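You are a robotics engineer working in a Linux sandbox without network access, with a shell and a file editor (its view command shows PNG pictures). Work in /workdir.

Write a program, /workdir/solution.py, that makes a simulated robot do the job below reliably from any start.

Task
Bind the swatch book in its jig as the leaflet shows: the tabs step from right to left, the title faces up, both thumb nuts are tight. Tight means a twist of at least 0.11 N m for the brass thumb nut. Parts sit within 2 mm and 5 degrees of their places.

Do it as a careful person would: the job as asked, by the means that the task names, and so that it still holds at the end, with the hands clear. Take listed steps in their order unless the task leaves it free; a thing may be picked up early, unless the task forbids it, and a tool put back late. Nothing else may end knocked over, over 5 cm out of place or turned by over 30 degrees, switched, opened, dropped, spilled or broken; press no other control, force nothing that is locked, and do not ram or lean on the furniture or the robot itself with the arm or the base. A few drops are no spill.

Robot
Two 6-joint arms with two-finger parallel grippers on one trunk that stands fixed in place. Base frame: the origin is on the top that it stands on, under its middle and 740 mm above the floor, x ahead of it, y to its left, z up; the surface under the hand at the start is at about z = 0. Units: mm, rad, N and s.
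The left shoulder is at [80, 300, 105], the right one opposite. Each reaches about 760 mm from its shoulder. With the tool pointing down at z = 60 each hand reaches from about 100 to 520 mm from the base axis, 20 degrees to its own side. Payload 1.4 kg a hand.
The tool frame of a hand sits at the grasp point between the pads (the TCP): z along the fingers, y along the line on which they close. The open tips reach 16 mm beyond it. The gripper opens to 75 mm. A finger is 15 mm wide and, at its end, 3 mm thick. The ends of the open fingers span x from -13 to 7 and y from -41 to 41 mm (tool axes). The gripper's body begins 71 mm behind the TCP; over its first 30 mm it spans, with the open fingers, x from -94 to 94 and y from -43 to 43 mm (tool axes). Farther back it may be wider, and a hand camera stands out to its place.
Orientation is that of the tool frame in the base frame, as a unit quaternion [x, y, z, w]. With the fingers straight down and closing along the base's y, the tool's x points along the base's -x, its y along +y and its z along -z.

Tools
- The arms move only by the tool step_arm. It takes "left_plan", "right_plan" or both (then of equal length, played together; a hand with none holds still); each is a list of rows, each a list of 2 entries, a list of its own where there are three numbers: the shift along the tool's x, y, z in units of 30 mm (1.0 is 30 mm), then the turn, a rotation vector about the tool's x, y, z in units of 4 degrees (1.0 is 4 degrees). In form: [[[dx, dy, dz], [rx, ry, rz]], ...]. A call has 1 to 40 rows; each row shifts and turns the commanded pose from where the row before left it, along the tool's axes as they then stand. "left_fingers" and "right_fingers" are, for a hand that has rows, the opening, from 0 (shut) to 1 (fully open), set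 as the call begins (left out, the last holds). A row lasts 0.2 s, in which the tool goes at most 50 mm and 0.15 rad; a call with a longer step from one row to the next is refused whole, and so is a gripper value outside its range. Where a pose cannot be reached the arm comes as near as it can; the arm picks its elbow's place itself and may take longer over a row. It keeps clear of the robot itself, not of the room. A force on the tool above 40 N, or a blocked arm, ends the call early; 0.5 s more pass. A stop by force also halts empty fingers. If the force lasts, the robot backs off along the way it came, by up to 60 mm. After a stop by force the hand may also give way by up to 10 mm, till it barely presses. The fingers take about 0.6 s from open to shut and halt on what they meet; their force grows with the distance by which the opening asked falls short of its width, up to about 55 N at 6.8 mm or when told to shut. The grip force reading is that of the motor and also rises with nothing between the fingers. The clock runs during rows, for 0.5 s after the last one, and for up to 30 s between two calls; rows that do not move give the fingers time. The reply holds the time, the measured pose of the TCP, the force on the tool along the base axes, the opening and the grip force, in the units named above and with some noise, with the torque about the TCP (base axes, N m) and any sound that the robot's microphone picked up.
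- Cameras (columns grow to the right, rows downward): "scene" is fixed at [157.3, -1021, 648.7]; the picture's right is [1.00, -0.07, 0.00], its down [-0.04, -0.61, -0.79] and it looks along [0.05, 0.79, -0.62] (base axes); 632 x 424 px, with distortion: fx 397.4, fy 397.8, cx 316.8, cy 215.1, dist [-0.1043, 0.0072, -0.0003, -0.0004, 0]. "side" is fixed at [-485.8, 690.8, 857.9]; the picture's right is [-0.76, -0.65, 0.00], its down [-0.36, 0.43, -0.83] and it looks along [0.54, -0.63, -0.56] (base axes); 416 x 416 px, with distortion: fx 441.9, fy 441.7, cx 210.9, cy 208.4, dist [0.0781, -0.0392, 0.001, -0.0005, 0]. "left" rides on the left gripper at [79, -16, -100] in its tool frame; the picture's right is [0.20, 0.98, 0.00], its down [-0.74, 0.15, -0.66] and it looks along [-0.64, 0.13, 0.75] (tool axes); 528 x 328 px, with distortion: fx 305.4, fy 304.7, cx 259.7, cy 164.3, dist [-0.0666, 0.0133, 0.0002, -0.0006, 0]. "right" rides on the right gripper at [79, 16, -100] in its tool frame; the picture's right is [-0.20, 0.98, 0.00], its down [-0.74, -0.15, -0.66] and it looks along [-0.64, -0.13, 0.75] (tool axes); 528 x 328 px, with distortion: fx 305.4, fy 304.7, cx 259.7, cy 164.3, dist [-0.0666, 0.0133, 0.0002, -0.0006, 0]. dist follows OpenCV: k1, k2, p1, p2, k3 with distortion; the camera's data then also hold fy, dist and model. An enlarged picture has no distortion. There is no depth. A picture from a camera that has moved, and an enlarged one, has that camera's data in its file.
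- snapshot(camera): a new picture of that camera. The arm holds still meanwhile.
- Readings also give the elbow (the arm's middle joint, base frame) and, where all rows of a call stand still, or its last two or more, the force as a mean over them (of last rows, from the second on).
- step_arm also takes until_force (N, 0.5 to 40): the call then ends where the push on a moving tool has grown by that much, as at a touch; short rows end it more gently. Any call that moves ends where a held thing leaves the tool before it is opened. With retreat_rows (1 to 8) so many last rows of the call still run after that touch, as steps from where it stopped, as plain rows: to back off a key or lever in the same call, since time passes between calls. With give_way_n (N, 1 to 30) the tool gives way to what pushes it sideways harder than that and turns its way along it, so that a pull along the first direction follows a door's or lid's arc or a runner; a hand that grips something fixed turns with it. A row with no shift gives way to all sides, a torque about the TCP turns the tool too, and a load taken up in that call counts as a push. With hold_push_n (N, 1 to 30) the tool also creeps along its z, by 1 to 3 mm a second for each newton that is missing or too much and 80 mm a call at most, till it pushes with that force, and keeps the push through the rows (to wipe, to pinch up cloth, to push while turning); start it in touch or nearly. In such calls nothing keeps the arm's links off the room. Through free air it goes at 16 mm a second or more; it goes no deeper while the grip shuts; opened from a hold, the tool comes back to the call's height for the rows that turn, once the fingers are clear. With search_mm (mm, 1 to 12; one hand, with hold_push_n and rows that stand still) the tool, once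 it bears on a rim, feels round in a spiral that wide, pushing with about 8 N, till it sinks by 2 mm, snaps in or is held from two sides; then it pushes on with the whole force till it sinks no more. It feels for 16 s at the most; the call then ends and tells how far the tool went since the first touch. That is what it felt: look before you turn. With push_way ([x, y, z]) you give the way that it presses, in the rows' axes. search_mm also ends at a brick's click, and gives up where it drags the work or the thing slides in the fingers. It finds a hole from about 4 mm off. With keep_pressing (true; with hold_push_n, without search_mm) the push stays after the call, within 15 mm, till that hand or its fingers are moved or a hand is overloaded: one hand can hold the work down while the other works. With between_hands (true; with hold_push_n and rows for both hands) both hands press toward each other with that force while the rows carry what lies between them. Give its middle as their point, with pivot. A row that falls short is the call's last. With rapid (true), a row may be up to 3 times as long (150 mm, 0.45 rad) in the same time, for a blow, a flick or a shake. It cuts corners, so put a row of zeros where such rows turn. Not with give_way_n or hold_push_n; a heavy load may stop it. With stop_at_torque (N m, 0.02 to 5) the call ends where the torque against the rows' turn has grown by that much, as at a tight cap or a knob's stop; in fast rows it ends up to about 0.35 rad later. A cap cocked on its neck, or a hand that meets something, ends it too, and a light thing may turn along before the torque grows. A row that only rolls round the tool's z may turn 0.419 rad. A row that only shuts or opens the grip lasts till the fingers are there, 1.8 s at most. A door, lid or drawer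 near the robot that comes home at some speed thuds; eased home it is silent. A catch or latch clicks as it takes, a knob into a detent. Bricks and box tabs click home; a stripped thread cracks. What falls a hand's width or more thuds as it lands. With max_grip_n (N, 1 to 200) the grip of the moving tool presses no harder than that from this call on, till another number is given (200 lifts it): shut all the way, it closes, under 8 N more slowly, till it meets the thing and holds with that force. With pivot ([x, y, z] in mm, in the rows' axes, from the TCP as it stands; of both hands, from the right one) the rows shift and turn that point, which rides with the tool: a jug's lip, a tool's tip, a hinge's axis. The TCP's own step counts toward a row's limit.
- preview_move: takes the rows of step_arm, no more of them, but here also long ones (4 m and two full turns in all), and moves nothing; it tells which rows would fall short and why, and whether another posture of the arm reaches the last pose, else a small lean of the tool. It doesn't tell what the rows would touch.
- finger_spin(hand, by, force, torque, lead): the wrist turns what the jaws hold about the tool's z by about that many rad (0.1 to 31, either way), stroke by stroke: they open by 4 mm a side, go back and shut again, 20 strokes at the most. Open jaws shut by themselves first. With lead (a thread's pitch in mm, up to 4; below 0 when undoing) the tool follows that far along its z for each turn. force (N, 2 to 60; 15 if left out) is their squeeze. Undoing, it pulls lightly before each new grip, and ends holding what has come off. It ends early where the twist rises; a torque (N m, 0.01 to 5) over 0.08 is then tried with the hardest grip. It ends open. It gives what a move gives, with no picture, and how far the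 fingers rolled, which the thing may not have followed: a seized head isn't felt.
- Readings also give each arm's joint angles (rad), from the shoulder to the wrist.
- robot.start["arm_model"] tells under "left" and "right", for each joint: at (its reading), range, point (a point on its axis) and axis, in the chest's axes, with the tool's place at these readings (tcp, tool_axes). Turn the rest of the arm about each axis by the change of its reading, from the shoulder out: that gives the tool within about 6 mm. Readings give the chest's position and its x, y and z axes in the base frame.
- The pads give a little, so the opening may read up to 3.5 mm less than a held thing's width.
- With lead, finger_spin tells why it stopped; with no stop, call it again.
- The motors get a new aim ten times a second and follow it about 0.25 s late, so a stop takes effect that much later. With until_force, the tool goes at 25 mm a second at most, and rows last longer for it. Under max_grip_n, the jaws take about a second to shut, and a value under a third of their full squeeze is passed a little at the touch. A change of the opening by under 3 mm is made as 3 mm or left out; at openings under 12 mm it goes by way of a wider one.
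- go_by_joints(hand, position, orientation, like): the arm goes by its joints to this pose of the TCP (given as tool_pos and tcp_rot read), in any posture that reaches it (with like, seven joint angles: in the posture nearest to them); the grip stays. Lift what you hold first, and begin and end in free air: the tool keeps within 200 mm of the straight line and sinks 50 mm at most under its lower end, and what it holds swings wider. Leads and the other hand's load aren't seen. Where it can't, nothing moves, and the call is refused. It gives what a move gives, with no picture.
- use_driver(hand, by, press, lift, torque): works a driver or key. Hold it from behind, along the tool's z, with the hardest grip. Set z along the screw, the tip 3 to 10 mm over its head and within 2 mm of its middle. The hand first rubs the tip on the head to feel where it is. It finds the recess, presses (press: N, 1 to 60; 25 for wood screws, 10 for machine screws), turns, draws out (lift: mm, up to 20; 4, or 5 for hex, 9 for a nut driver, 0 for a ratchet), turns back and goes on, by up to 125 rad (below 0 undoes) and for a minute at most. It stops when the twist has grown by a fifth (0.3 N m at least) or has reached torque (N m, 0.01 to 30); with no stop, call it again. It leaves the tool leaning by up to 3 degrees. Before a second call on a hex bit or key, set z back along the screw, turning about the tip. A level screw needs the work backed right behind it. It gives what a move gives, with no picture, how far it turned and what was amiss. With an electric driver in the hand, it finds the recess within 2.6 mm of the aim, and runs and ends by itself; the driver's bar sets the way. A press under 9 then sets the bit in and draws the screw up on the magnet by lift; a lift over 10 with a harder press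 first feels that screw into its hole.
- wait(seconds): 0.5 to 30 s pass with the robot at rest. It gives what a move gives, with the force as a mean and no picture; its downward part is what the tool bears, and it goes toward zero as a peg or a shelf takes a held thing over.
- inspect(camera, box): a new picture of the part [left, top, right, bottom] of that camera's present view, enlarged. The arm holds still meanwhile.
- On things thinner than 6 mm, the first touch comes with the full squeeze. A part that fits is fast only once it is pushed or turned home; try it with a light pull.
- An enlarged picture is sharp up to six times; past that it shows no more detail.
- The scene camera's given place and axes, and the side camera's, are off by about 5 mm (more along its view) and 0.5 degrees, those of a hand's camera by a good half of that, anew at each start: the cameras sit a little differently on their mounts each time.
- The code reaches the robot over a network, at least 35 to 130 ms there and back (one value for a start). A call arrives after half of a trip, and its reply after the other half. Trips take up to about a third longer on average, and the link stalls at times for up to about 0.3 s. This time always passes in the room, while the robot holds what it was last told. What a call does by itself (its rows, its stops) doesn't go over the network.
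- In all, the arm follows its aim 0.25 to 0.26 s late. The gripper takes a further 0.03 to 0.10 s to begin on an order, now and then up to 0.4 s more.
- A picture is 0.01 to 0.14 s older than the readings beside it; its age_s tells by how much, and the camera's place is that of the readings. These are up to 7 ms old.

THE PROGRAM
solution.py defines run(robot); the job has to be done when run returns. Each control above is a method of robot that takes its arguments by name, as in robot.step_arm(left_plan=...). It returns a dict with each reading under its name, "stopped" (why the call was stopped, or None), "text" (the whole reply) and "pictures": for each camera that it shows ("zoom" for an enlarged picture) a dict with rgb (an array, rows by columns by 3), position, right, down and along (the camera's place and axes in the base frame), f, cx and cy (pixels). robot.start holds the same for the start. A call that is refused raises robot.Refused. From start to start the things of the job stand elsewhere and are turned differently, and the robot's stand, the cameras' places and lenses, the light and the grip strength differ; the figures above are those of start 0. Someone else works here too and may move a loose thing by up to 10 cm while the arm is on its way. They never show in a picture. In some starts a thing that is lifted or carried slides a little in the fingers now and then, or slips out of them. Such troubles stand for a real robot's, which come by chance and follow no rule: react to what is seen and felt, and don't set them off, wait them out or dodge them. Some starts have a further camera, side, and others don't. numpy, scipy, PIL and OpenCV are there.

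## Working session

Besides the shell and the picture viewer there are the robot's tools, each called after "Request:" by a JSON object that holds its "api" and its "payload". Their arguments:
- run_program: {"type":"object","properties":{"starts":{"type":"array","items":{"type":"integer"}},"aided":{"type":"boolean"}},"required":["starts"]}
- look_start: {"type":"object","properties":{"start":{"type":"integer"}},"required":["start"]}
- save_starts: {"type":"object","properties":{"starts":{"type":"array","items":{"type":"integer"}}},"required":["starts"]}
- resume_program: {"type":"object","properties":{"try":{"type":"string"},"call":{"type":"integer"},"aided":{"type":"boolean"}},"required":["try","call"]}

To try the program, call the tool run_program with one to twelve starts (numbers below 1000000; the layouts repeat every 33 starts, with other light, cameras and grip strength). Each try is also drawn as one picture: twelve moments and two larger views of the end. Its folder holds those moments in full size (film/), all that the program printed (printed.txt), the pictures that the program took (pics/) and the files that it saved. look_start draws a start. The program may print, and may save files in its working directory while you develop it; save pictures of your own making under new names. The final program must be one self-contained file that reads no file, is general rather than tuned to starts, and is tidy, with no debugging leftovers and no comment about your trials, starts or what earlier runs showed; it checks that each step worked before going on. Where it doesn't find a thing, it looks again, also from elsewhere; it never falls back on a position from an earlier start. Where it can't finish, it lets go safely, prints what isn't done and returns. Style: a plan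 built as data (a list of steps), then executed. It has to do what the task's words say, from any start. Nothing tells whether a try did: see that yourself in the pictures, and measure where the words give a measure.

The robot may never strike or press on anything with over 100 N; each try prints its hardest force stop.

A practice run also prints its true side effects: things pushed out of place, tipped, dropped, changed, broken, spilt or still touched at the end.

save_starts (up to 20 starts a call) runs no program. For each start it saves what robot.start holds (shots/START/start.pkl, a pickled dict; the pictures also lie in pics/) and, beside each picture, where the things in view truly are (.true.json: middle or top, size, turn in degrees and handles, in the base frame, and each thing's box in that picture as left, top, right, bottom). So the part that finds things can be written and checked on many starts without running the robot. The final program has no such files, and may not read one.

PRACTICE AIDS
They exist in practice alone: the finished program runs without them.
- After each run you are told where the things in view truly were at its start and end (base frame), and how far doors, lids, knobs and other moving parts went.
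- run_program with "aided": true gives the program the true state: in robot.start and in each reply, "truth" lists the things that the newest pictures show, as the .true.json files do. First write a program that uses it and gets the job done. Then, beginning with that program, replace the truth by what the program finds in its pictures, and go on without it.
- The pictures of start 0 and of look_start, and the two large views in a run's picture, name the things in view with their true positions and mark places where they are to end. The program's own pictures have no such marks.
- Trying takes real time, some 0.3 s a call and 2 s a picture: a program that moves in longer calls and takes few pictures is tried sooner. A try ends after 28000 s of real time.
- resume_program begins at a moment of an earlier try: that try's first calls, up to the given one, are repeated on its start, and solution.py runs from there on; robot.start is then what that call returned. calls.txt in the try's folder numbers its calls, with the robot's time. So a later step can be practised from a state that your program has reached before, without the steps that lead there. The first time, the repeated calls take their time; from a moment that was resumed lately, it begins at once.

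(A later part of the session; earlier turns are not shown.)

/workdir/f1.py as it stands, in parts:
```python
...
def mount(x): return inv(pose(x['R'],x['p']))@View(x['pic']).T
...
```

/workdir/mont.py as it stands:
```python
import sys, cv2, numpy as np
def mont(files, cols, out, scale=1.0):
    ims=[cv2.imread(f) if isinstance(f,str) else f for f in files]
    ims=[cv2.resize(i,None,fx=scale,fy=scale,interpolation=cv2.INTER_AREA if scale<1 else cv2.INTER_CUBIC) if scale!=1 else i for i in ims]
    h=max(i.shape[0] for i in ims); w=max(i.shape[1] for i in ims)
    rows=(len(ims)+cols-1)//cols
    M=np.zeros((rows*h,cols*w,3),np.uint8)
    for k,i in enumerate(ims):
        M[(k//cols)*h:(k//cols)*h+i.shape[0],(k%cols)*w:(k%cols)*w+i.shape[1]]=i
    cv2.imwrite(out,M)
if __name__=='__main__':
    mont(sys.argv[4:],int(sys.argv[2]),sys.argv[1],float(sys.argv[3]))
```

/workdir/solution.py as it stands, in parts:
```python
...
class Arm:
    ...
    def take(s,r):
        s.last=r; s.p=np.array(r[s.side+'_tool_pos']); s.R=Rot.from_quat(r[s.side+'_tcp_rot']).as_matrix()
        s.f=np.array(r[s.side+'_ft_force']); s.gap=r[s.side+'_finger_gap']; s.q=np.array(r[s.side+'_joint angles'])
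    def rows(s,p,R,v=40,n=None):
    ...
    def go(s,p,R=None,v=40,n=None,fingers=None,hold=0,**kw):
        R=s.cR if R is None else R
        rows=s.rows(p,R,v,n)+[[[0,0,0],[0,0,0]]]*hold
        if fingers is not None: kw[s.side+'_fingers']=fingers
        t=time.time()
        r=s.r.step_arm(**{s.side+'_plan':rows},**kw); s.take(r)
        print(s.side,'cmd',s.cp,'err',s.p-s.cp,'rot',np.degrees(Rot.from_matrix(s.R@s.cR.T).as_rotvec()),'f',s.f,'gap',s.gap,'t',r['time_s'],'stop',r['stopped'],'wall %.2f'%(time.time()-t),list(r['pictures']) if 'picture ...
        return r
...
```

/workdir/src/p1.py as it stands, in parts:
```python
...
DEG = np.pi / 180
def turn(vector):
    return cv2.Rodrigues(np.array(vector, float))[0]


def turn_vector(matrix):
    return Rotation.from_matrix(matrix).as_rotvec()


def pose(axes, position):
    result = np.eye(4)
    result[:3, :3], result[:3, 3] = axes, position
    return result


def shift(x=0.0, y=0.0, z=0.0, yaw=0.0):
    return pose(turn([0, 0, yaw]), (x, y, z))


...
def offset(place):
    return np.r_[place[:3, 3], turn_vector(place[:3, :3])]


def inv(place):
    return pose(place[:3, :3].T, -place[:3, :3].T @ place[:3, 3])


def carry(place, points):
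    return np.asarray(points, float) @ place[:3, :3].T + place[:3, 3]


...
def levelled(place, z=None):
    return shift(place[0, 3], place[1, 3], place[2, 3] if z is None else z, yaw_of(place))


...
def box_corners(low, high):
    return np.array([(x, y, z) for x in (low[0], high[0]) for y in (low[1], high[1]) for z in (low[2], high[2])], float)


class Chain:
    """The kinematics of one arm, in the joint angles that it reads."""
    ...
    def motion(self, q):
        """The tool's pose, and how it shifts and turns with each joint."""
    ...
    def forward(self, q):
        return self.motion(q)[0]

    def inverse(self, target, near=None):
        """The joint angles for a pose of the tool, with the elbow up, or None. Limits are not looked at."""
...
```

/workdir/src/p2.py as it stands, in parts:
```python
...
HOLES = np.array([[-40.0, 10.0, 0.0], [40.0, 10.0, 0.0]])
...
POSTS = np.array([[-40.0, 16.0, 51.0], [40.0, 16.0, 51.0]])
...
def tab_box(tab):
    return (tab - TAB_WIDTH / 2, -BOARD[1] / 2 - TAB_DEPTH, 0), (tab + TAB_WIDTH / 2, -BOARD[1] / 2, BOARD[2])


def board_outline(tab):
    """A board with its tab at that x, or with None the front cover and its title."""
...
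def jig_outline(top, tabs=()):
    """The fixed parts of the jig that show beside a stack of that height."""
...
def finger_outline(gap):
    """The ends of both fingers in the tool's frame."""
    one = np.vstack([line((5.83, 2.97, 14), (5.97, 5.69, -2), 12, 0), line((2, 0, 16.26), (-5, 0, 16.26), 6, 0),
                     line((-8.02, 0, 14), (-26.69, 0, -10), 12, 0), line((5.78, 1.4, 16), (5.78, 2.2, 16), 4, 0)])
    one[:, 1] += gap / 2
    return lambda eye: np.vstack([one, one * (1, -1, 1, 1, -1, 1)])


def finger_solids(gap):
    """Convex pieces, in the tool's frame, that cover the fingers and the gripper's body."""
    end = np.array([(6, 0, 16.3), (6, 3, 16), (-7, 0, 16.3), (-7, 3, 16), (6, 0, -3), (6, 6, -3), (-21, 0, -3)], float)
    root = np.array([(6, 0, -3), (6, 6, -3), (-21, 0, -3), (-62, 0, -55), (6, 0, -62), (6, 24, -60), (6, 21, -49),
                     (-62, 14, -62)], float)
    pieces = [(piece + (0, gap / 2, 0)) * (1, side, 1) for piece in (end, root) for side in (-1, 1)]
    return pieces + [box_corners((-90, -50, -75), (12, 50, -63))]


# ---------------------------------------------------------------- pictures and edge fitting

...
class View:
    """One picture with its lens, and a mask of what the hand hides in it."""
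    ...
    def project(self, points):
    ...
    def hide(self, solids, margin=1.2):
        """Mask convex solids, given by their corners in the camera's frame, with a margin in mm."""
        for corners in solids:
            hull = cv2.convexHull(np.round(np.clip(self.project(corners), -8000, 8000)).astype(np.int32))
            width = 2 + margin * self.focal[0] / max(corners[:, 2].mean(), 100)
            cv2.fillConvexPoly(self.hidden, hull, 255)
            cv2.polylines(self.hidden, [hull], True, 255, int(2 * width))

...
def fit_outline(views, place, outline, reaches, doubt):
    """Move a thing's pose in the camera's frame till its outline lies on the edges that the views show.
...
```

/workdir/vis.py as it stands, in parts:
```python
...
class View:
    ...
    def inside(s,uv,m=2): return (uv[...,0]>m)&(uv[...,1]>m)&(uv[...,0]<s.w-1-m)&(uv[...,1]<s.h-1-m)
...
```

View /workdir/v/m.png

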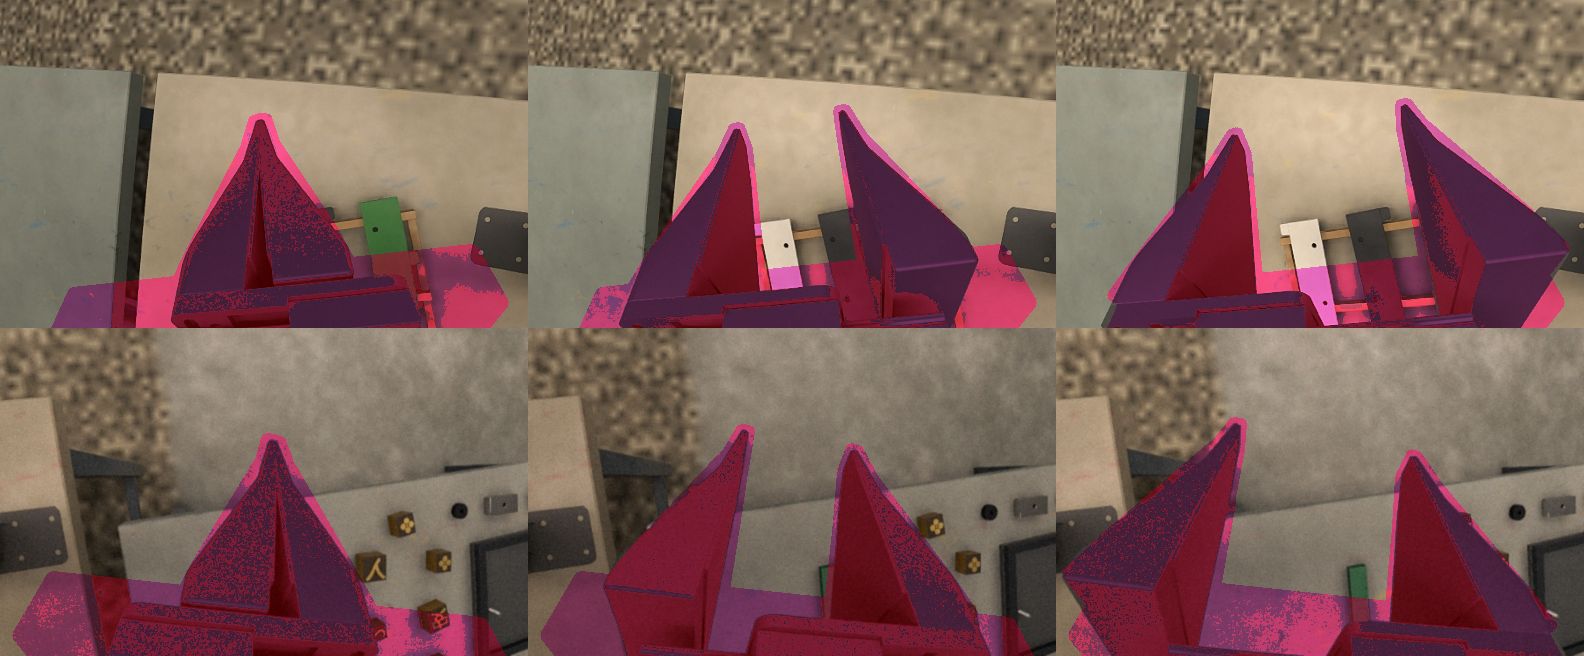

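```bash
cd /workdir/src; sed -i 's/box_corners((-90, -50, -75), (12, 50, -63))/box_corners((-90, -45, -75), (8, 45, -68))/' p2.py; cat > p3.py <<'E'
# ---------------------------------------------------------------- the arm

class Trouble(Exception):
    """A step did not work out."""


class Arm:
    """One arm with its camera.

    The joints stop short of their command by a lag that depends on the way they last turned, and read off their
    true angles. Both are learnt during the work: the lag from the readings, the offsets from the pictures.
    """

    def __init__(self, robot, side):
        self.robot, self.side = robot, side
        self.chain = Chain(robot.start, side)
        self.errors = np.zeros(9)
        self.error_spread = np.diag(np.square([0.03] * 6 + [8, 8, 4]))
        self.sag = np.zeros(6)
        self.friction = np.array([0.009, 0.016, 0.016, 0.024, 0.021, 0.021])
        self.way = np.ones(6)
        self.command = None
        self.read(robot.start)
        self.learnt_at = self.q
        self.mount = inv(self.reading) @ View(robot.start['pictures'][side]).camera

    def read(self, reply):
        """Take the readings of a reply; the tool's pose refines the coarse joint angles."""
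        self.reply = reply
        self.gap = reply[self.side + '_finger_gap']
        self.reading = pose(Rotation.from_quat(reply[self.side + '_tcp_rot']).as_matrix(), reply[self.side + '_tool_pos'])
        q = np.array(reply[self.side + '_joint angles'])[Chain.JOINTS]
        place, jacobian = self.chain.motion(q)
        noise = np.repeat([0.1, 0.0007], 3)
        miss = np.r_[self.reading[:3, 3] - place[:3, 3], turn_vector(self.reading[:3, :3] @ place[:3, :3].T)] / noise
        jacobian = jacobian / noise[:, None]
        self.q = q + np.linalg.solve(jacobian.T @ jacobian + np.eye(6) / 0.0006 ** 2, jacobian.T @ miss)

    @property
    def tool(self):
        return shift(*self.errors[6:]) @ self.chain.forward(self.q + self.errors[:6])

    @property
    def camera(self):
        return self.tool @ self.mount

    def solve(self, target, near=None):
        """The joint readings at which the tool truly has that pose, or None."""
        q = self.chain.inverse(shift(*-self.errors[6:]) @ target, None if near is None else near + self.errors[:6])
        return None if q is None else q - self.errors[:6]

    def learn(self, fit, known, fixed):
        """Correct the offsets by a thing seen: by its whole pose if it is fixed, else by its height and level."""
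        moved = np.abs(self.q - self.learnt_at)[1:].max()
        self.learnt_at = self.q
        self.error_spread = self.error_spread + np.diag([0.004 ** 2 * min(moved, 1)] * 6 + [0, 0, 0.5 * min(moved, 1)])
        thing = self.camera @ fit.place
        jacobian = self.chain.motion(self.q + self.errors[:6])[1]
        jacobian[:3] += np.cross(jacobian[3:].T, thing[:3, 3] - self.tool[:3, 3]).T
        axes = np.kron(np.eye(2), thing[:3, :3])
        noise = 4 * axes @ fit.spread @ axes.T + 0.0015 ** 2 * jacobian @ jacobian.T
        rows = slice(0, 6) if fixed else slice(2, 5)
        jacobian = np.c_[jacobian, np.eye(6, 3)][rows]
        miss = np.r_[known[:3, 3] - thing[:3, 3], turn_vector(known[:3, :3] @ thing[:3, :3].T)][rows]
        weight = np.linalg.inv(jacobian @ self.error_spread @ jacobian.T + noise[rows, rows])
        if miss @ weight @ miss > 40:
            return False
        gain = self.error_spread @ jacobian.T @ weight
        self.errors = self.errors + gain @ miss
        self.error_spread = self.error_spread - gain @ jacobian @ self.error_spread
        return True

    def synchronise(self):
        """Set the commanded pose to where the tool is, so that it is known again."""
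        self.command = self.q + self.sag
        place = self.chain.forward(self.command)
        self.read(self.robot.go_by_joints(hand=self.side, position=place[:3, 3].tolist(),
                                          orientation=Rotation.from_matrix(place[:3, :3]).as_quat().tolist(),
                                          like=list(self.reply[self.side + '_joint angles'])))

    def play(self, commands, speed=45.0, gap=None, **options):
        """Run the joint commands, at so many mm a row. Tells why the move was stopped, if it was."""
        if self.command is None:
            self.synchronise()
        rows, last = [], self.chain.forward(self.command)
        for command in commands:
            change = command - self.command
            stride = np.abs(self.chain.motion(self.command + change / 2)[1] @ change)
            count = int(1.15 * max(np.linalg.norm(stride[:3]) / speed, np.linalg.norm(stride[3:]) / 0.13, np.abs(change).max() / 0.14)) + 1
            for k in range(count):
                place = self.chain.forward(self.command + change * (k + 1) / count)
                step = offset(inv(last) @ place)
                rows.append([(step[:3] / 30).tolist(), (step[3:] / (4 * DEG)).tolist()])
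                last = place
            self.command = command
        if gap is not None:
            options[self.side + '_fingers'] = min(1.0, gap / 75)
        for k in range(0, len(rows), 40):
            self.read(self.robot.step_arm(**{self.side + '_plan': rows[k:k + 40]}, **options))
            if self.reply['stopped']:
                self.command = None
                return self.reply['stopped']
        return None

    def go(self, path, free=True, **options):
        """Take the joints through these readings, allowing for their lag, which a move in free air corrects."""
        commands, last = [], self.q
        for q in path:
            change = q - last
            self.way = np.where(np.abs(change) > 0.002, np.sign(change), self.way)
            commands.append(q + self.sag + self.way * self.friction)
            last = q
        stopped = self.play(commands, **options)
        if free and not stopped:
            miss = np.clip(last - self.q, -0.02, 0.02) * (np.abs(change) > 0.008)
            self.sag = self.sag + 0.5 * miss
            self.friction = self.friction + 0.15 * miss * self.way
        return stopped

    def grip(self, gap, rows=3, **options):
        if self.command is None:
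            self.synchronise()
        return self.play([self.command] * rows, gap=gap, **options)

    def look(self, box=None):
        """A picture of the hand's camera, or an enlarged part of it, with the fingers masked."""
        if box is None:
            view = View(self.robot.snapshot(camera=self.side)['pictures'][self.side])
        else:
            view = View(self.robot.inspect(camera=self.side, box=[int(side) for side in box])['pictures']['zoom'])
        view.hide([carry(inv(self.mount), solid) for solid in finger_solids(self.gap)])
        return view

    def find_mount(self, view):
        """Find where the camera truly sits from the fingertips in a view."""
        doubt = [4, 4, 4, 0.005, 0.005, 0.005]
        fit = max((fit_outline([view], inv(self.mount) @ shift(x, y, z), finger_outline(self.gap), (3, 1.5, 0.7, 0.5), doubt)
                   for x in (-6, 0, 6) for y in (-4, 0, 4) for z in (-4, 4)), key=lambda fit: fit.count)
        if fit.share > 0.85:
            self.mount = inv(fit.place)
        return fit.share > 0.85


E
cat > dbg.py <<'E'
import pickle, time
np.set_printoptions(precision=2,suppress=True,linewidth=200)
D6=np.array([1,1,1,1/DEG,1/DEG,1/DEG])
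REC=[]
def overlay(name,view,items,s=2):
    im=cv2.resize(view.image[...,::-1].astype(np.uint8),None,fx=s,fy=s,interpolation=cv2.INTER_CUBIC)
    for place,outline,c in items:
        uv=view.project(carry(place,outline(inv(place)[:3,3])[:,:3]))
        for u in uv[view.inside(uv)] if hasattr(view,'inside') else uv:
            if np.all(np.abs(u)<5000): cv2.circle(im,tuple(np.round(((u+.5)*s-.5)*16).astype(int)),14,c,-1,cv2.LINE_AA,4)
    cv2.imwrite(name+'.jpg',im)
E
cat > e6.py <<'E'
DOWN=pose(np.diag([1.,-1,-1]),(0,0,0))
def run(robot):
    T={t['name'].split()[0]:t for t in robot.start['truth']}
    A=Arm(robot,'right'); print(A.find_mount(View(robot.start['pictures']['right'])))
    def above(t,z): return shift(z=z)@t
    def travel(t,z=90,**kw):
        h=A.tool; A.go([A.solve(above(h,max(0,z-h[2,3])),A.q),A.solve(above(t,max(0,z-t[2,3]))),A.solve(t)],**kw)
    def settle(t,back=8,b=0.012,speed=45,n=1):
        g=A.solve(t); up=A.solve(above(t,back),g); way=np.where([0,1,1,1,0,0],np.sign(g-up),1)
        via=up-way*b*np.array([1,.5,.5,1,1,1])
        A.go([via]*n+[g],speed=speed); e=A.tool@inv(t); return np.r_[A.tool[:3,3]-t[:3,3],turn_vector(e[:3,:3])/DEG]
    jig=shift(264,-220,0,-np.pi/2)
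    def seejig(views,top=11,coarse=False):
        p=inv(A.camera)@jig; doubt=[5,5,5,.03,.03,.03]
        if coarse: f=max((fit_outline(views,pose(turn([a,b,0]),(0,0,0))@p,jig_outline(top),(6,4,2,1),[15,15,15,.06,.06,.06]) for a in (-.06,-.03,0,.03,.06) for b in (-.06,-.03,0,.03,.06)),key=lambda f:f.count)
        else: f=fit_outline(views,p,jig_outline(top),(4,2,1,.6),doubt)
        print('jig',offset(inv(p)@f.place)*D6,'%.2f'%f.share,f.count,np.sqrt(np.diag(f.spread))*D6,A.learn(f,jig,True)); return f
    travel(shift(240,-220,110,np.pi)@DOWN); seejig([A.look()],coarse=True)
    travel(jig@shift(45,0,100)@DOWN); seejig([A.look()])
    t=jig@shift(15,6,75)@DOWN
    for kw in (dict(),dict(n=2),dict(speed=5),dict(b=0.025,speed=8)):
        E=np.array([settle(t,**kw) for k in range(8)]); print(kw,E[2:].mean(0),E[2:].std(0),A.sag*1e3,A.friction*1e3)
    b=T['black']; W=shift(*b['centre'][:2],12,b['yaw']*DEG)@shift(0,6); out=board_outline(67)
    def seeboard(W,rs=(6,3,1.5,.7)):
        v=A.look(); p=inv(A.camera)@W; f=fit_outline([v],p,out,rs,[8,8,5,.03,.03,.05])
        print('board',offset(inv(p)@f.place)*D6,'%.2f'%f.share,f.count,np.sqrt(np.diag(f.spread))*D6); return v,f
    travel(W@shift(40,0,80)@DOWN); v,f=seeboard(W); A.learn(f,levelled(A.camera@f.place,12),False); W=levelled(A.camera@f.place)
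    G=shift(15,0,16-2.5)@DOWN
    settle(above(W@G,20)); v,f=seeboard(W); A.learn(f,levelled(A.camera@f.place,12),False); W=levelled(A.camera@f.place)
    A.go([A.solve(W@G)],speed=8); print('at grip',offset(inv(W@G)@A.tool)*D6); v,f=seeboard(W); overlay('a',v,[(f.place,out,(0,255,0))])
    print(A.grip(0,5),A.gap,A.reply['right_grasp_force'])
    A.go([A.solve(above(W@G,60))],speed=15)
    v,f=seeboard(A.tool@inv(G),(3,1.5,.7)); H=A.mount@f.place; print('in hand',offset(G@H)*D6)
    for k,(dy,dz) in enumerate(((-25,62),(0,60),(0,54))):
        t=jig@shift(0,6+dy,dz)@inv(H)
        travel(t,100) if k==0 else None
        print(settle(t)); v=A.look(); f=fit_outline([v],inv(A.mount)@H,out,(2,1,.6),[2,2,2,.03,.03,.03]); H=A.mount@f.place
        print('in hand',offset(G@H)*D6,'%.2f'%f.share,np.sqrt(np.diag(f.spread))*D6)
        v.hide([carry(f.place,box_corners((-75,-22,0),(75,22,3))),carry(f.place,box_corners(*tab_box(67)))])
        j=seejig([v]); print('rel',offset(inv(j.place@shift(0,6))@f.place)*D6); overlay('h%d'%k,v,[(f.place,out,(0,255,0)),(j.place,jig_outline(11),(0,0,255))])
    for k in range(2):
        u=v.project(carry(f.place,HOLES[k])); z=A.look([u[0]-44,max(0,u[1]-27),u[0]+44,max(0,u[1]-27)+55]); overlay('z%d'%k,z,[(f.place,out,(0,255,0)),(j.place,jig_outline(11),(0,0,255))],1)
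    for it in range(6):
        t=A.camera@j.place@shift(0,6,54)@inv(H); settle(t)
        v=A.look(); v.hide([carry(f.place,box_corners((-75,-22,0),(75,22,3))),carry(f.place,box_corners(*tab_box(67)))]); j=seejig([v])
        r=inv(j.place)@f.place; e=carry(r,HOLES)-POSTS; print('holes',e.ravel())
        if np.linalg.norm(e[:,:2],axis=1).max()<0.6: break
    t0=A.tool
    for d in (4,8,12,22,32,40):
        A.go([A.solve(above(t0,-d))],speed=5,free=False); v=A.look(); f=fit_outline([v],inv(A.mount)@H,out,(3,1.5,.6),[3,3,3,.1,.1,.1])
        print(d,A.tool[:3,3]-t0[:3,3],A.reply['right_ft_force'],'slip',offset(inv(H)@A.mount@f.place)*D6); overlay('d%d'%d,v,[(f.place,out,(0,255,0))],1)
    A.grip(56); A.go([A.solve(above(t0,30))],speed=15); overlay('end',A.look(),[],1)
E
cat p1.py p2.py p3.py dbg.py e6.py > ../solution.py
```

```text
(no output)
```

Request:
{"api": "run_program", "payload": {"starts": [0], "aided": true}}

```text
start 0: the program ran to its end; ended at 105 s after 82 calls; force stops 0; side effects: none; picture: runs/010_start0/film.png
truly, at the start (base frame, mm): black swatch board middle [169.0, -523.0, 14.0], turned -177.0 degrees; purple swatch board middle [241.0, 141.0, 14.0], turned 169.0 degrees; blue swatch board middle [349.0, -447.0, 14.0], turned 2.0 degrees; teal swatch board middle [415.0, 94.0, 14.0], turned -10.0 degrees; green swatch board middle [169.0, -437.0, 14.0], turned -179.0 degrees; yellow swatch board middle [257.0, 226.0, 14.0], turned 171.0 degrees; orange swatch board middle [350.0, -533.0, 14.0], turned -1.0 degrees; red swatch board middle [221.0, 45.0, 14.0], turned -13.0 degrees; white swatch board middle [171.0, -621.0, 14.0], turned 0.0 degrees; brown front cover middle [433.0, 184.0, 14.0], turned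 -13.0 degrees; silver washer middle [350.0, 25.0, 14.0], turned -101.0 degrees; silver washer middle [301.0, -613.0, 14.0], turned -89.0 degrees; brass thumb nut middle [517.0, -100.0, 6.0], turned -174.0 degrees; brass thumb nut middle [510.0, -355.0, 6.0], turned -109.0 degrees; back cover middle [264.0, -220.0, 30.0], turned -90.0 degrees; slatted rest middle [328.0, 118.0, 6.0], turned -101.0 degrees
truly, at the end (base frame, mm): black swatch board middle [264.0, -220.0, 13.0], turned -90.0 degrees; purple swatch board middle [241.0, 141.0, 14.0], turned 169.0 degrees; blue swatch board middle [349.0, -447.0, 14.0], turned 2.0 degrees; teal swatch board middle [415.0, 94.0, 14.0], turned -10.0 degrees; green swatch board middle [169.0, -437.0, 14.0], turned -179.0 degrees; yellow swatch board middle [257.0, 226.0, 14.0], turned 171.0 degrees; orange swatch board middle [350.0, -533.0, 14.0], turned -1.0 degrees; red swatch board middle [221.0, 45.0, 14.0], turned -13.0 degrees; white swatch board middle [171.0, -621.0, 14.0], turned 0.0 degrees; brown front cover middle [433.0, 184.0, 14.0], turned -13.0 degrees; silver washer middle [350.0, 25.0, 14.0], turned -101.0 degrees; silver washer middle [301.0, -613.0, 14.0], turned -89.0 degrees; brass thumb nut middle [517.0, -100.0, 6.0], turned -174.0 degrees; brass thumb nut middle [510.0, -355.0, 6.0], turned -109.0 degrees; back cover middle [264.0, -220.0, 30.0], turned -90.0 degrees; slatted rest middle [328.0, 118.0, 6.0], turned -101.0 degrees
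8]
board [-2.29  0.56  4.21  2.44 -0.95 -0.5 ] 0.81 111 [0.16 0.04 0.24 0.49 0.13 0.05]
board [-1.99 -0.55 -0.7   0.62 -1.16  0.3 ] 0.98 119 [0.09 0.04 0.15 0.35 0.09 0.04]
at grip [-1.06 -0.69  1.1   0.55  0.04  0.19]
board [-0.56  1.28  0.05  0.9  -0.5  -0.11] 0.95 119 [0.07 0.03 0.11 0.29 0.07 0.04]
None 43.2 55.3
board [ 0.05  0.06  1.81  0.11 -0.28  0.04] 0.98 85 [0.08 0.05 0.12 0.32 0.08 0.05]
in hand [ 0.05  0.06  1.81  0.11 -0.28  0.04]
[ 1.53  1.99  1.03  0.29 -0.38 -0.63]
in hand [ 0.13  0.02  2.03  0.3  -0.34  0.13] 0.95 [0.08 0.05 0.13 0.32 0.08 0.05]
jig [-0.98 -2.2   1.93 -3.36 -1.69  1.69] 0.56 33 [0.13 0.14 0.63 0.88 0.58 0.36] False
rel [  0.32 -24.63  60.42   3.93   1.92  -2.23]
[-0.75  1.68  0.83  0.02 -0.21 -0.66]
in hand [ 0.07  0.03  1.85  0.07 -0.25  0.07] 0.98 [0.08 0.05 0.12 0.32 0.08 0.05]
jig [-0.76 -0.64  1.38  2.76 -1.33  0.67] 0.92 33 [0.18 0.11 0.55 1.18 0.54 0.12] True
rel [ 0.47  2.97 58.92 -2.79  1.43 -1.38]
[-0.37 -1.27  1.58 -0.13  0.21 -0.33]
in hand [ 0.03  0.02  1.81  0.28 -0.25  0.07] 0.97 [0.07 0.05 0.12 0.32 0.08 0.05]
jig [-5.92 -2.2  -8.46  4.75  1.12 -0.56] 1.00 32 [1.45 1.18 4.14 1.32 1.6  0.47] True
rel [ 5.84  7.19 63.21 -4.75 -1.26  0.24]
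jig [-1.83 -0.42 -1.39 -1.5   1.29  0.08] 1.00 30 [0.32 0.17 1.17 0.95 1.32 0.15] True
holes [-1.3  -7.75 -1.06 -1.31 -7.79 -0.23]
jig [-0.38  0.84 -0.39 -0.48  0.22 -0.04] 0.77 27 [1.17 0.57 2.55 1.05 1.27 0.31] True
holes [-0.42  3.86  2.55 -0.42  3.65  1.87]
jig [-0.42 -0.61 -0.35  0.46  1.63 -0.36] 1.00 30 [0.28 0.21 1.01 1.07 0.97 0.21] True
holes [-1.11  1.95  2.07 -1.13  2.69  3.65]
jig [-0.33 -1.71 -1.57  0.76  0.19 -0.01] 1.00 30 [0.54 0.43 1.95 1.18 1.53 0.35] True
holes [ 3.2  -1.22  2.37  3.19 -1.33  1.21]
jig [-0.53  0.05 -0.84  1.07  0.58  0.01] 0.94 29 [0.25 0.22 1.04 1.1  0.96 0.21] True
holes [-1.08 -0.82  2.93 -1.08 -0.25  2.79]
jig [-0.14  0.7   1.2   0.09  1.36 -0.43] 1.00 32 [0.28 0.19 0.96 1.   1.04 0.18] True
holes [-1.72 -1.38 -0.95 -1.73 -0.6  -0.05]
4 [ 0.96  0.64 -3.49] [0.1, 0.4, 2.6] slip [ 0.05  0.01  0.09 -0.25 -0.12 -0.03]
8 [ 1.    0.75 -5.72] [-0.4, -1.3, 2.1] slip [ 0.02  0.06  0.04 -0.2  -0.14 -0.11]
12 [  1.01   0.83 -10.44] [0.1, -0.6, 1.9] slip [ 0.05  0.06  0.04 -0.45 -0.11 -0.1 ]
22 [  0.94   0.77 -19.78] [1.4, -1.7, 3.0] slip [ 0.04  0.02  0.09 -0.18 -0.12 -0.07]
32 [  0.38   0.67 -30.85] [-0.6, -0.7, 2.3] slip [-0.04  0.05 -0.11 -0.16 -0.06 -0.1 ]
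40 [  1.65  -0.49 -34.92] [1.5, 3.6, 9.6] slip [ 0.09 -0.01  0.13 -0.15 -0.21 -0.16]
```

```bash
cd /workdir/runs/010_start0; head -22 printed.txt; python3 ../../mont.py /tmp/a.png 2 0.75 h0.jpg h1.jpg h2.jpg a.jpg;  python3 ../../mont.py /tmp/b.png 3 1 z0.jpg z1.jpg d4.jpg d12.jpg d40.jpg end.jpg; python3 ../../mont.py ../../v/m.png 1 1 /tmp/a.png /tmp/b.png
```

```text
True
jig [-0.59 -4.51 -1.11 -3.27  1.25 -1.37] 0.92 243 [0.03 0.06 0.08 0.1  0.07 0.04] True
jig [ 0.28 -0.35  0.34  0.83 -0.32 -0.5 ] 0.85 221 [0.09 0.04 0.14 0.09 0.07 0.03] True
{} [-0.34  0.28 -0.13 -0.04  0.01  0.  ] [0.51 0.59 0.49 0.1  0.05 0.09] [-5.53 -2.09 -5.56  1.5  -4.89 -7.73] [ 7.34 15.37 14.33 23.55 19.53 18.68]
{'n': 2} [ 0.03 -0.01 -0.    0.03  0.01  0.03] [0.53 0.7  0.84 0.11 0.08 0.1 ] [ 0.37  3.98 -3.27 -4.71 -0.91 -0.93] [ 9.11 17.19 15.02 25.41 20.73 20.72]
{'speed': 5} [-0.21 -0.03 -0.04  0.01  0.03  0.04] [0.44 0.4  0.6  0.06 0.08 0.21] [ 0.28 -0.35  1.22 -3.94 -2.48 -0.58] [ 9.08 15.89 16.36 25.18 20.26 20.83]
{'b': 0.025, 'speed': 8} [-0.11 -0.07  0.11  0.05 -0.01  0.06] [0.72 0.44 0.57 0.08 0.2  0.16] [ 1.76  0.48  2.36 -4.65 -0.76  1.93] [ 9.53 16.14 16.71 25.39 20.77 21.58]
board [-2.29  0.56  4.21  2.44 -0.95 -0.5 ] 0.81 111 [0.16 0.04 0.24 0.49 0.13 0.05]
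board [-1.99 -0.55 -0.7   0.62 -1.16  0.3 ] 0.98 119 [0.09 0.04 0.15 0.35 0.09 0.04]
at grip [-1.06 -0.69  1.1   0.55  0.04  0.19]
board [-0.56  1.28  0.05  0.9  -0.5  -0.11] 0.95 119 [0.07 0.03 0.11 0.29 0.07 0.04]
None 43.2 55.3
board [ 0.05  0.06  1.81  0.11 -0.28  0.04] 0.98 85 [0.08 0.05 0.12 0.32 0.08 0.05]
in hand [ 0.05  0.06  1.81  0.11 -0.28  0.04]
[ 1.53  1.99  1.03  0.29 -0.38 -0.63]
in hand [ 0.13  0.02  2.03  0.3  -0.34  0.13] 0.95 [0.08 0.05 0.13 0.32 0.08 0.05]
jig [-0.98 -2.2   1.93 -3.36 -1.69  1.69] 0.56 33 [0.13 0.14 0.63 0.88 0.58 0.36] False
rel [  0.32 -24.63  60.42   3.93   1.92  -2.23]
[-0.75  1.68  0.83  0.02 -0.21 -0.66]
in hand [ 0.07  0.03  1.85  0.07 -0.25  0.07] 0.98 [0.08 0.05 0.12 0.32 0.08 0.05]
jig [-0.76 -0.64  1.38  2.76 -1.33  0.67] 0.92 33 [0.18 0.11 0.55 1.18 0.54 0.12] True
rel [ 0.47  2.97 58.92 -2.79  1.43 -1.38]
```

View /workdir/v/m.png

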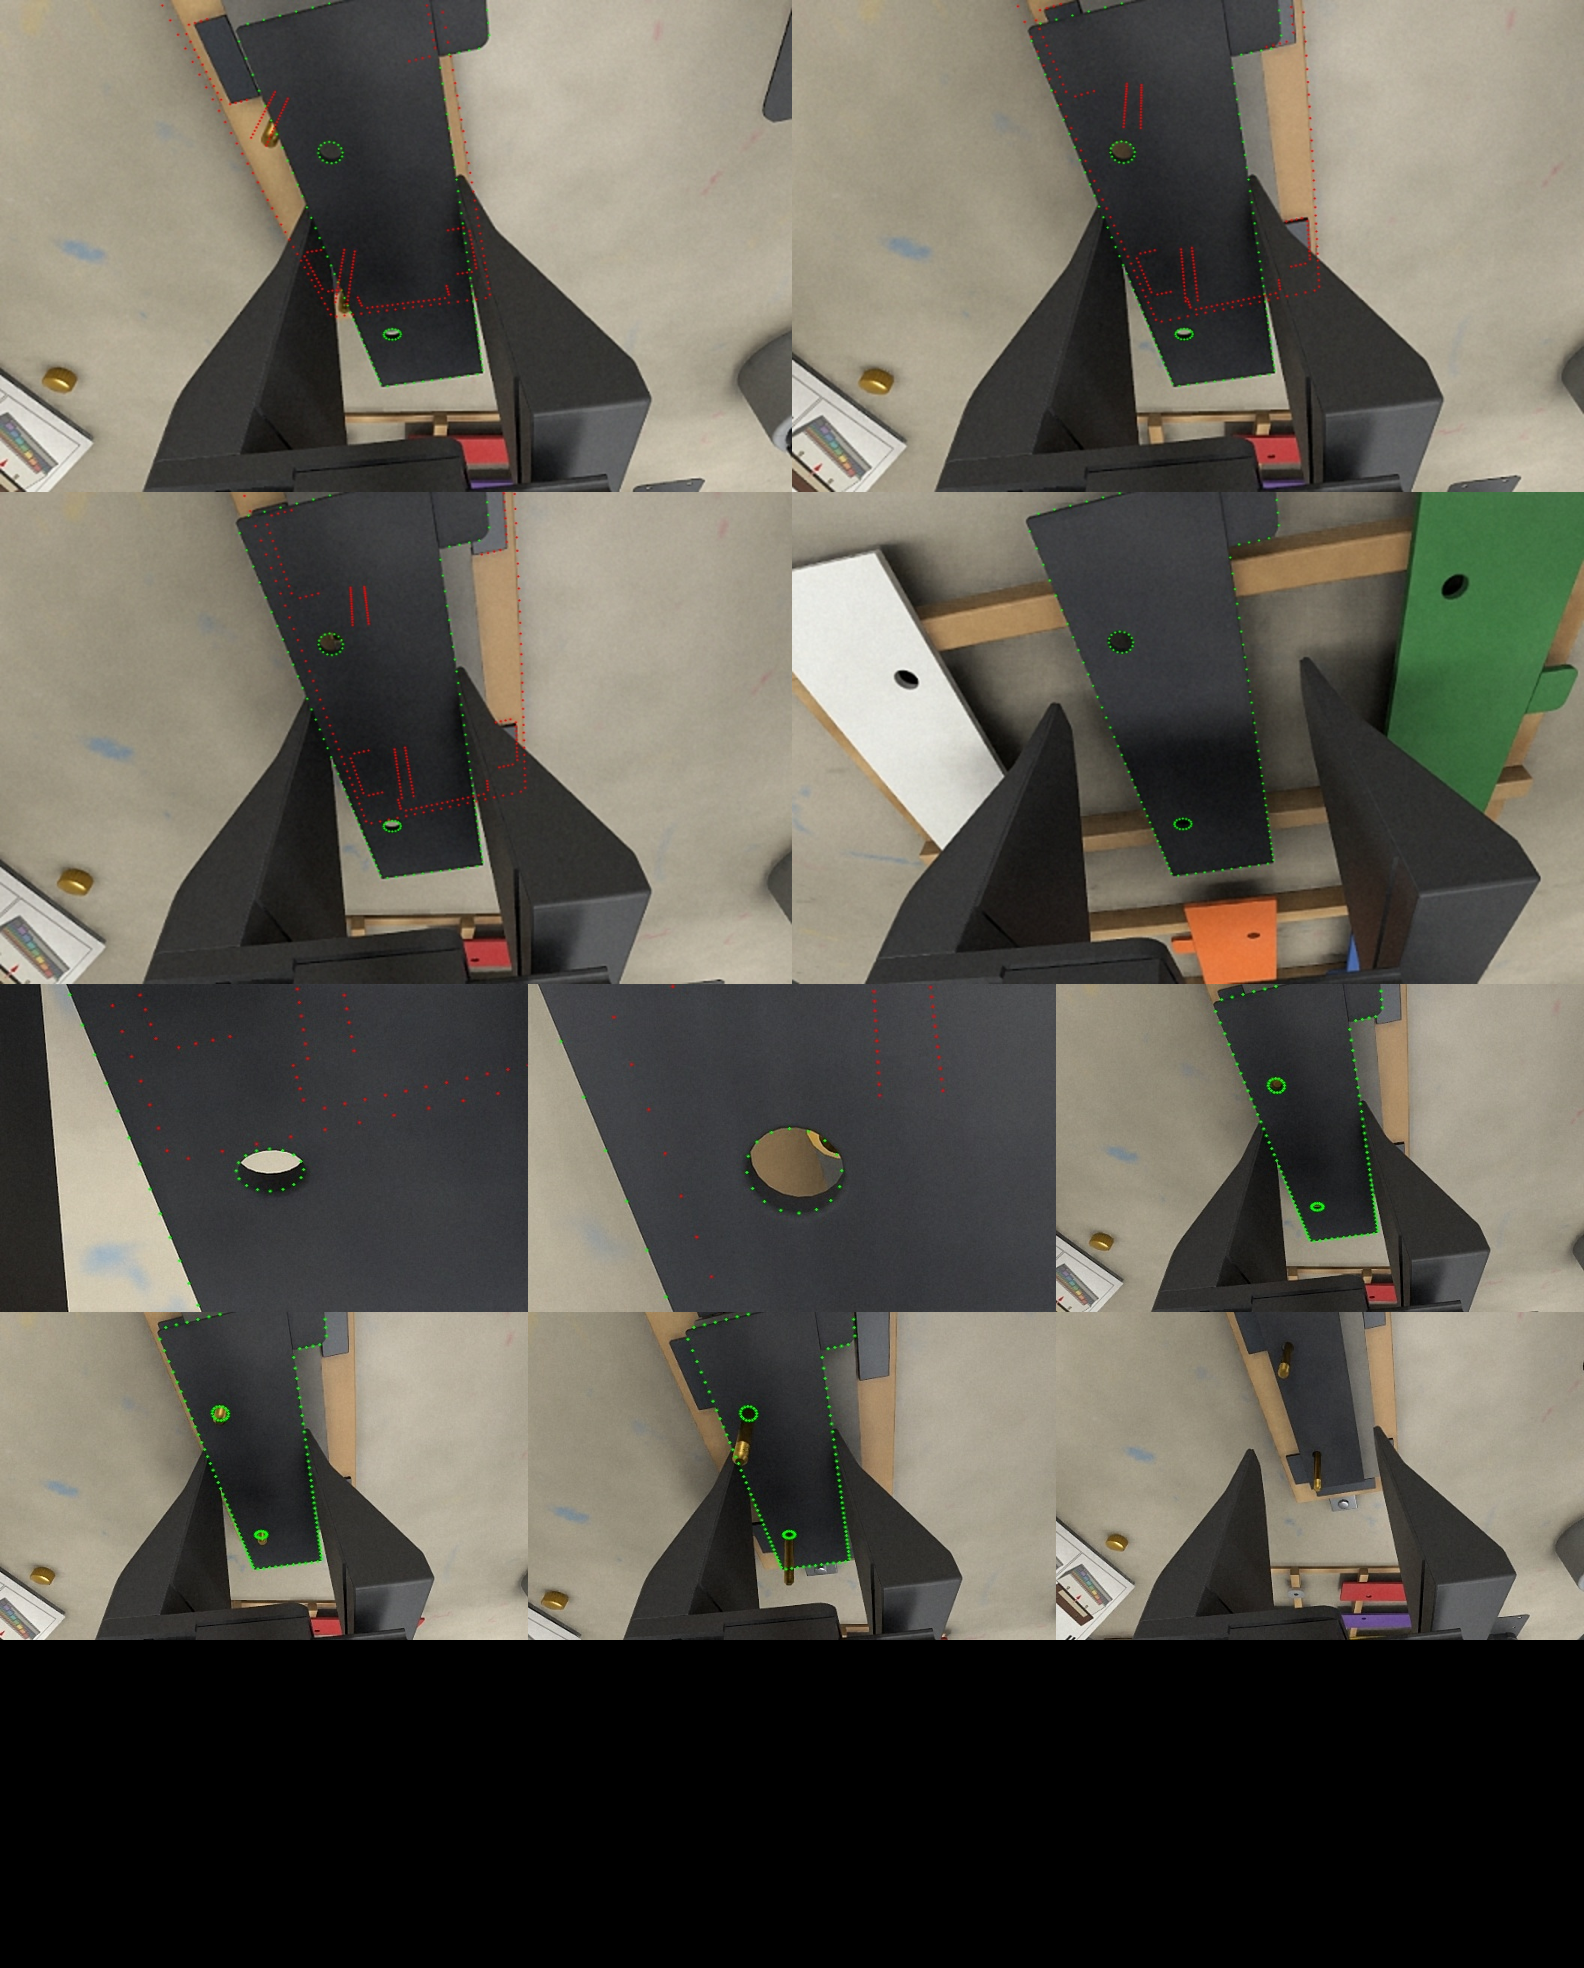

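```bash
cd /workdir; python3 - <<'E'
import pickle,cv2,numpy as np
from mont import mont
ims=[]
for r in '058':
    d,_=pickle.load(open(f'/workdir/runs/007_start{r}/e3.pkl','rb'))
    ims+=[x['zooms'][0]['rgb'][:,90:440,::-1] for x in d[32:]]
mont(ims,4,'/workdir/v/m.png')
E
```

```text
(no output)
```

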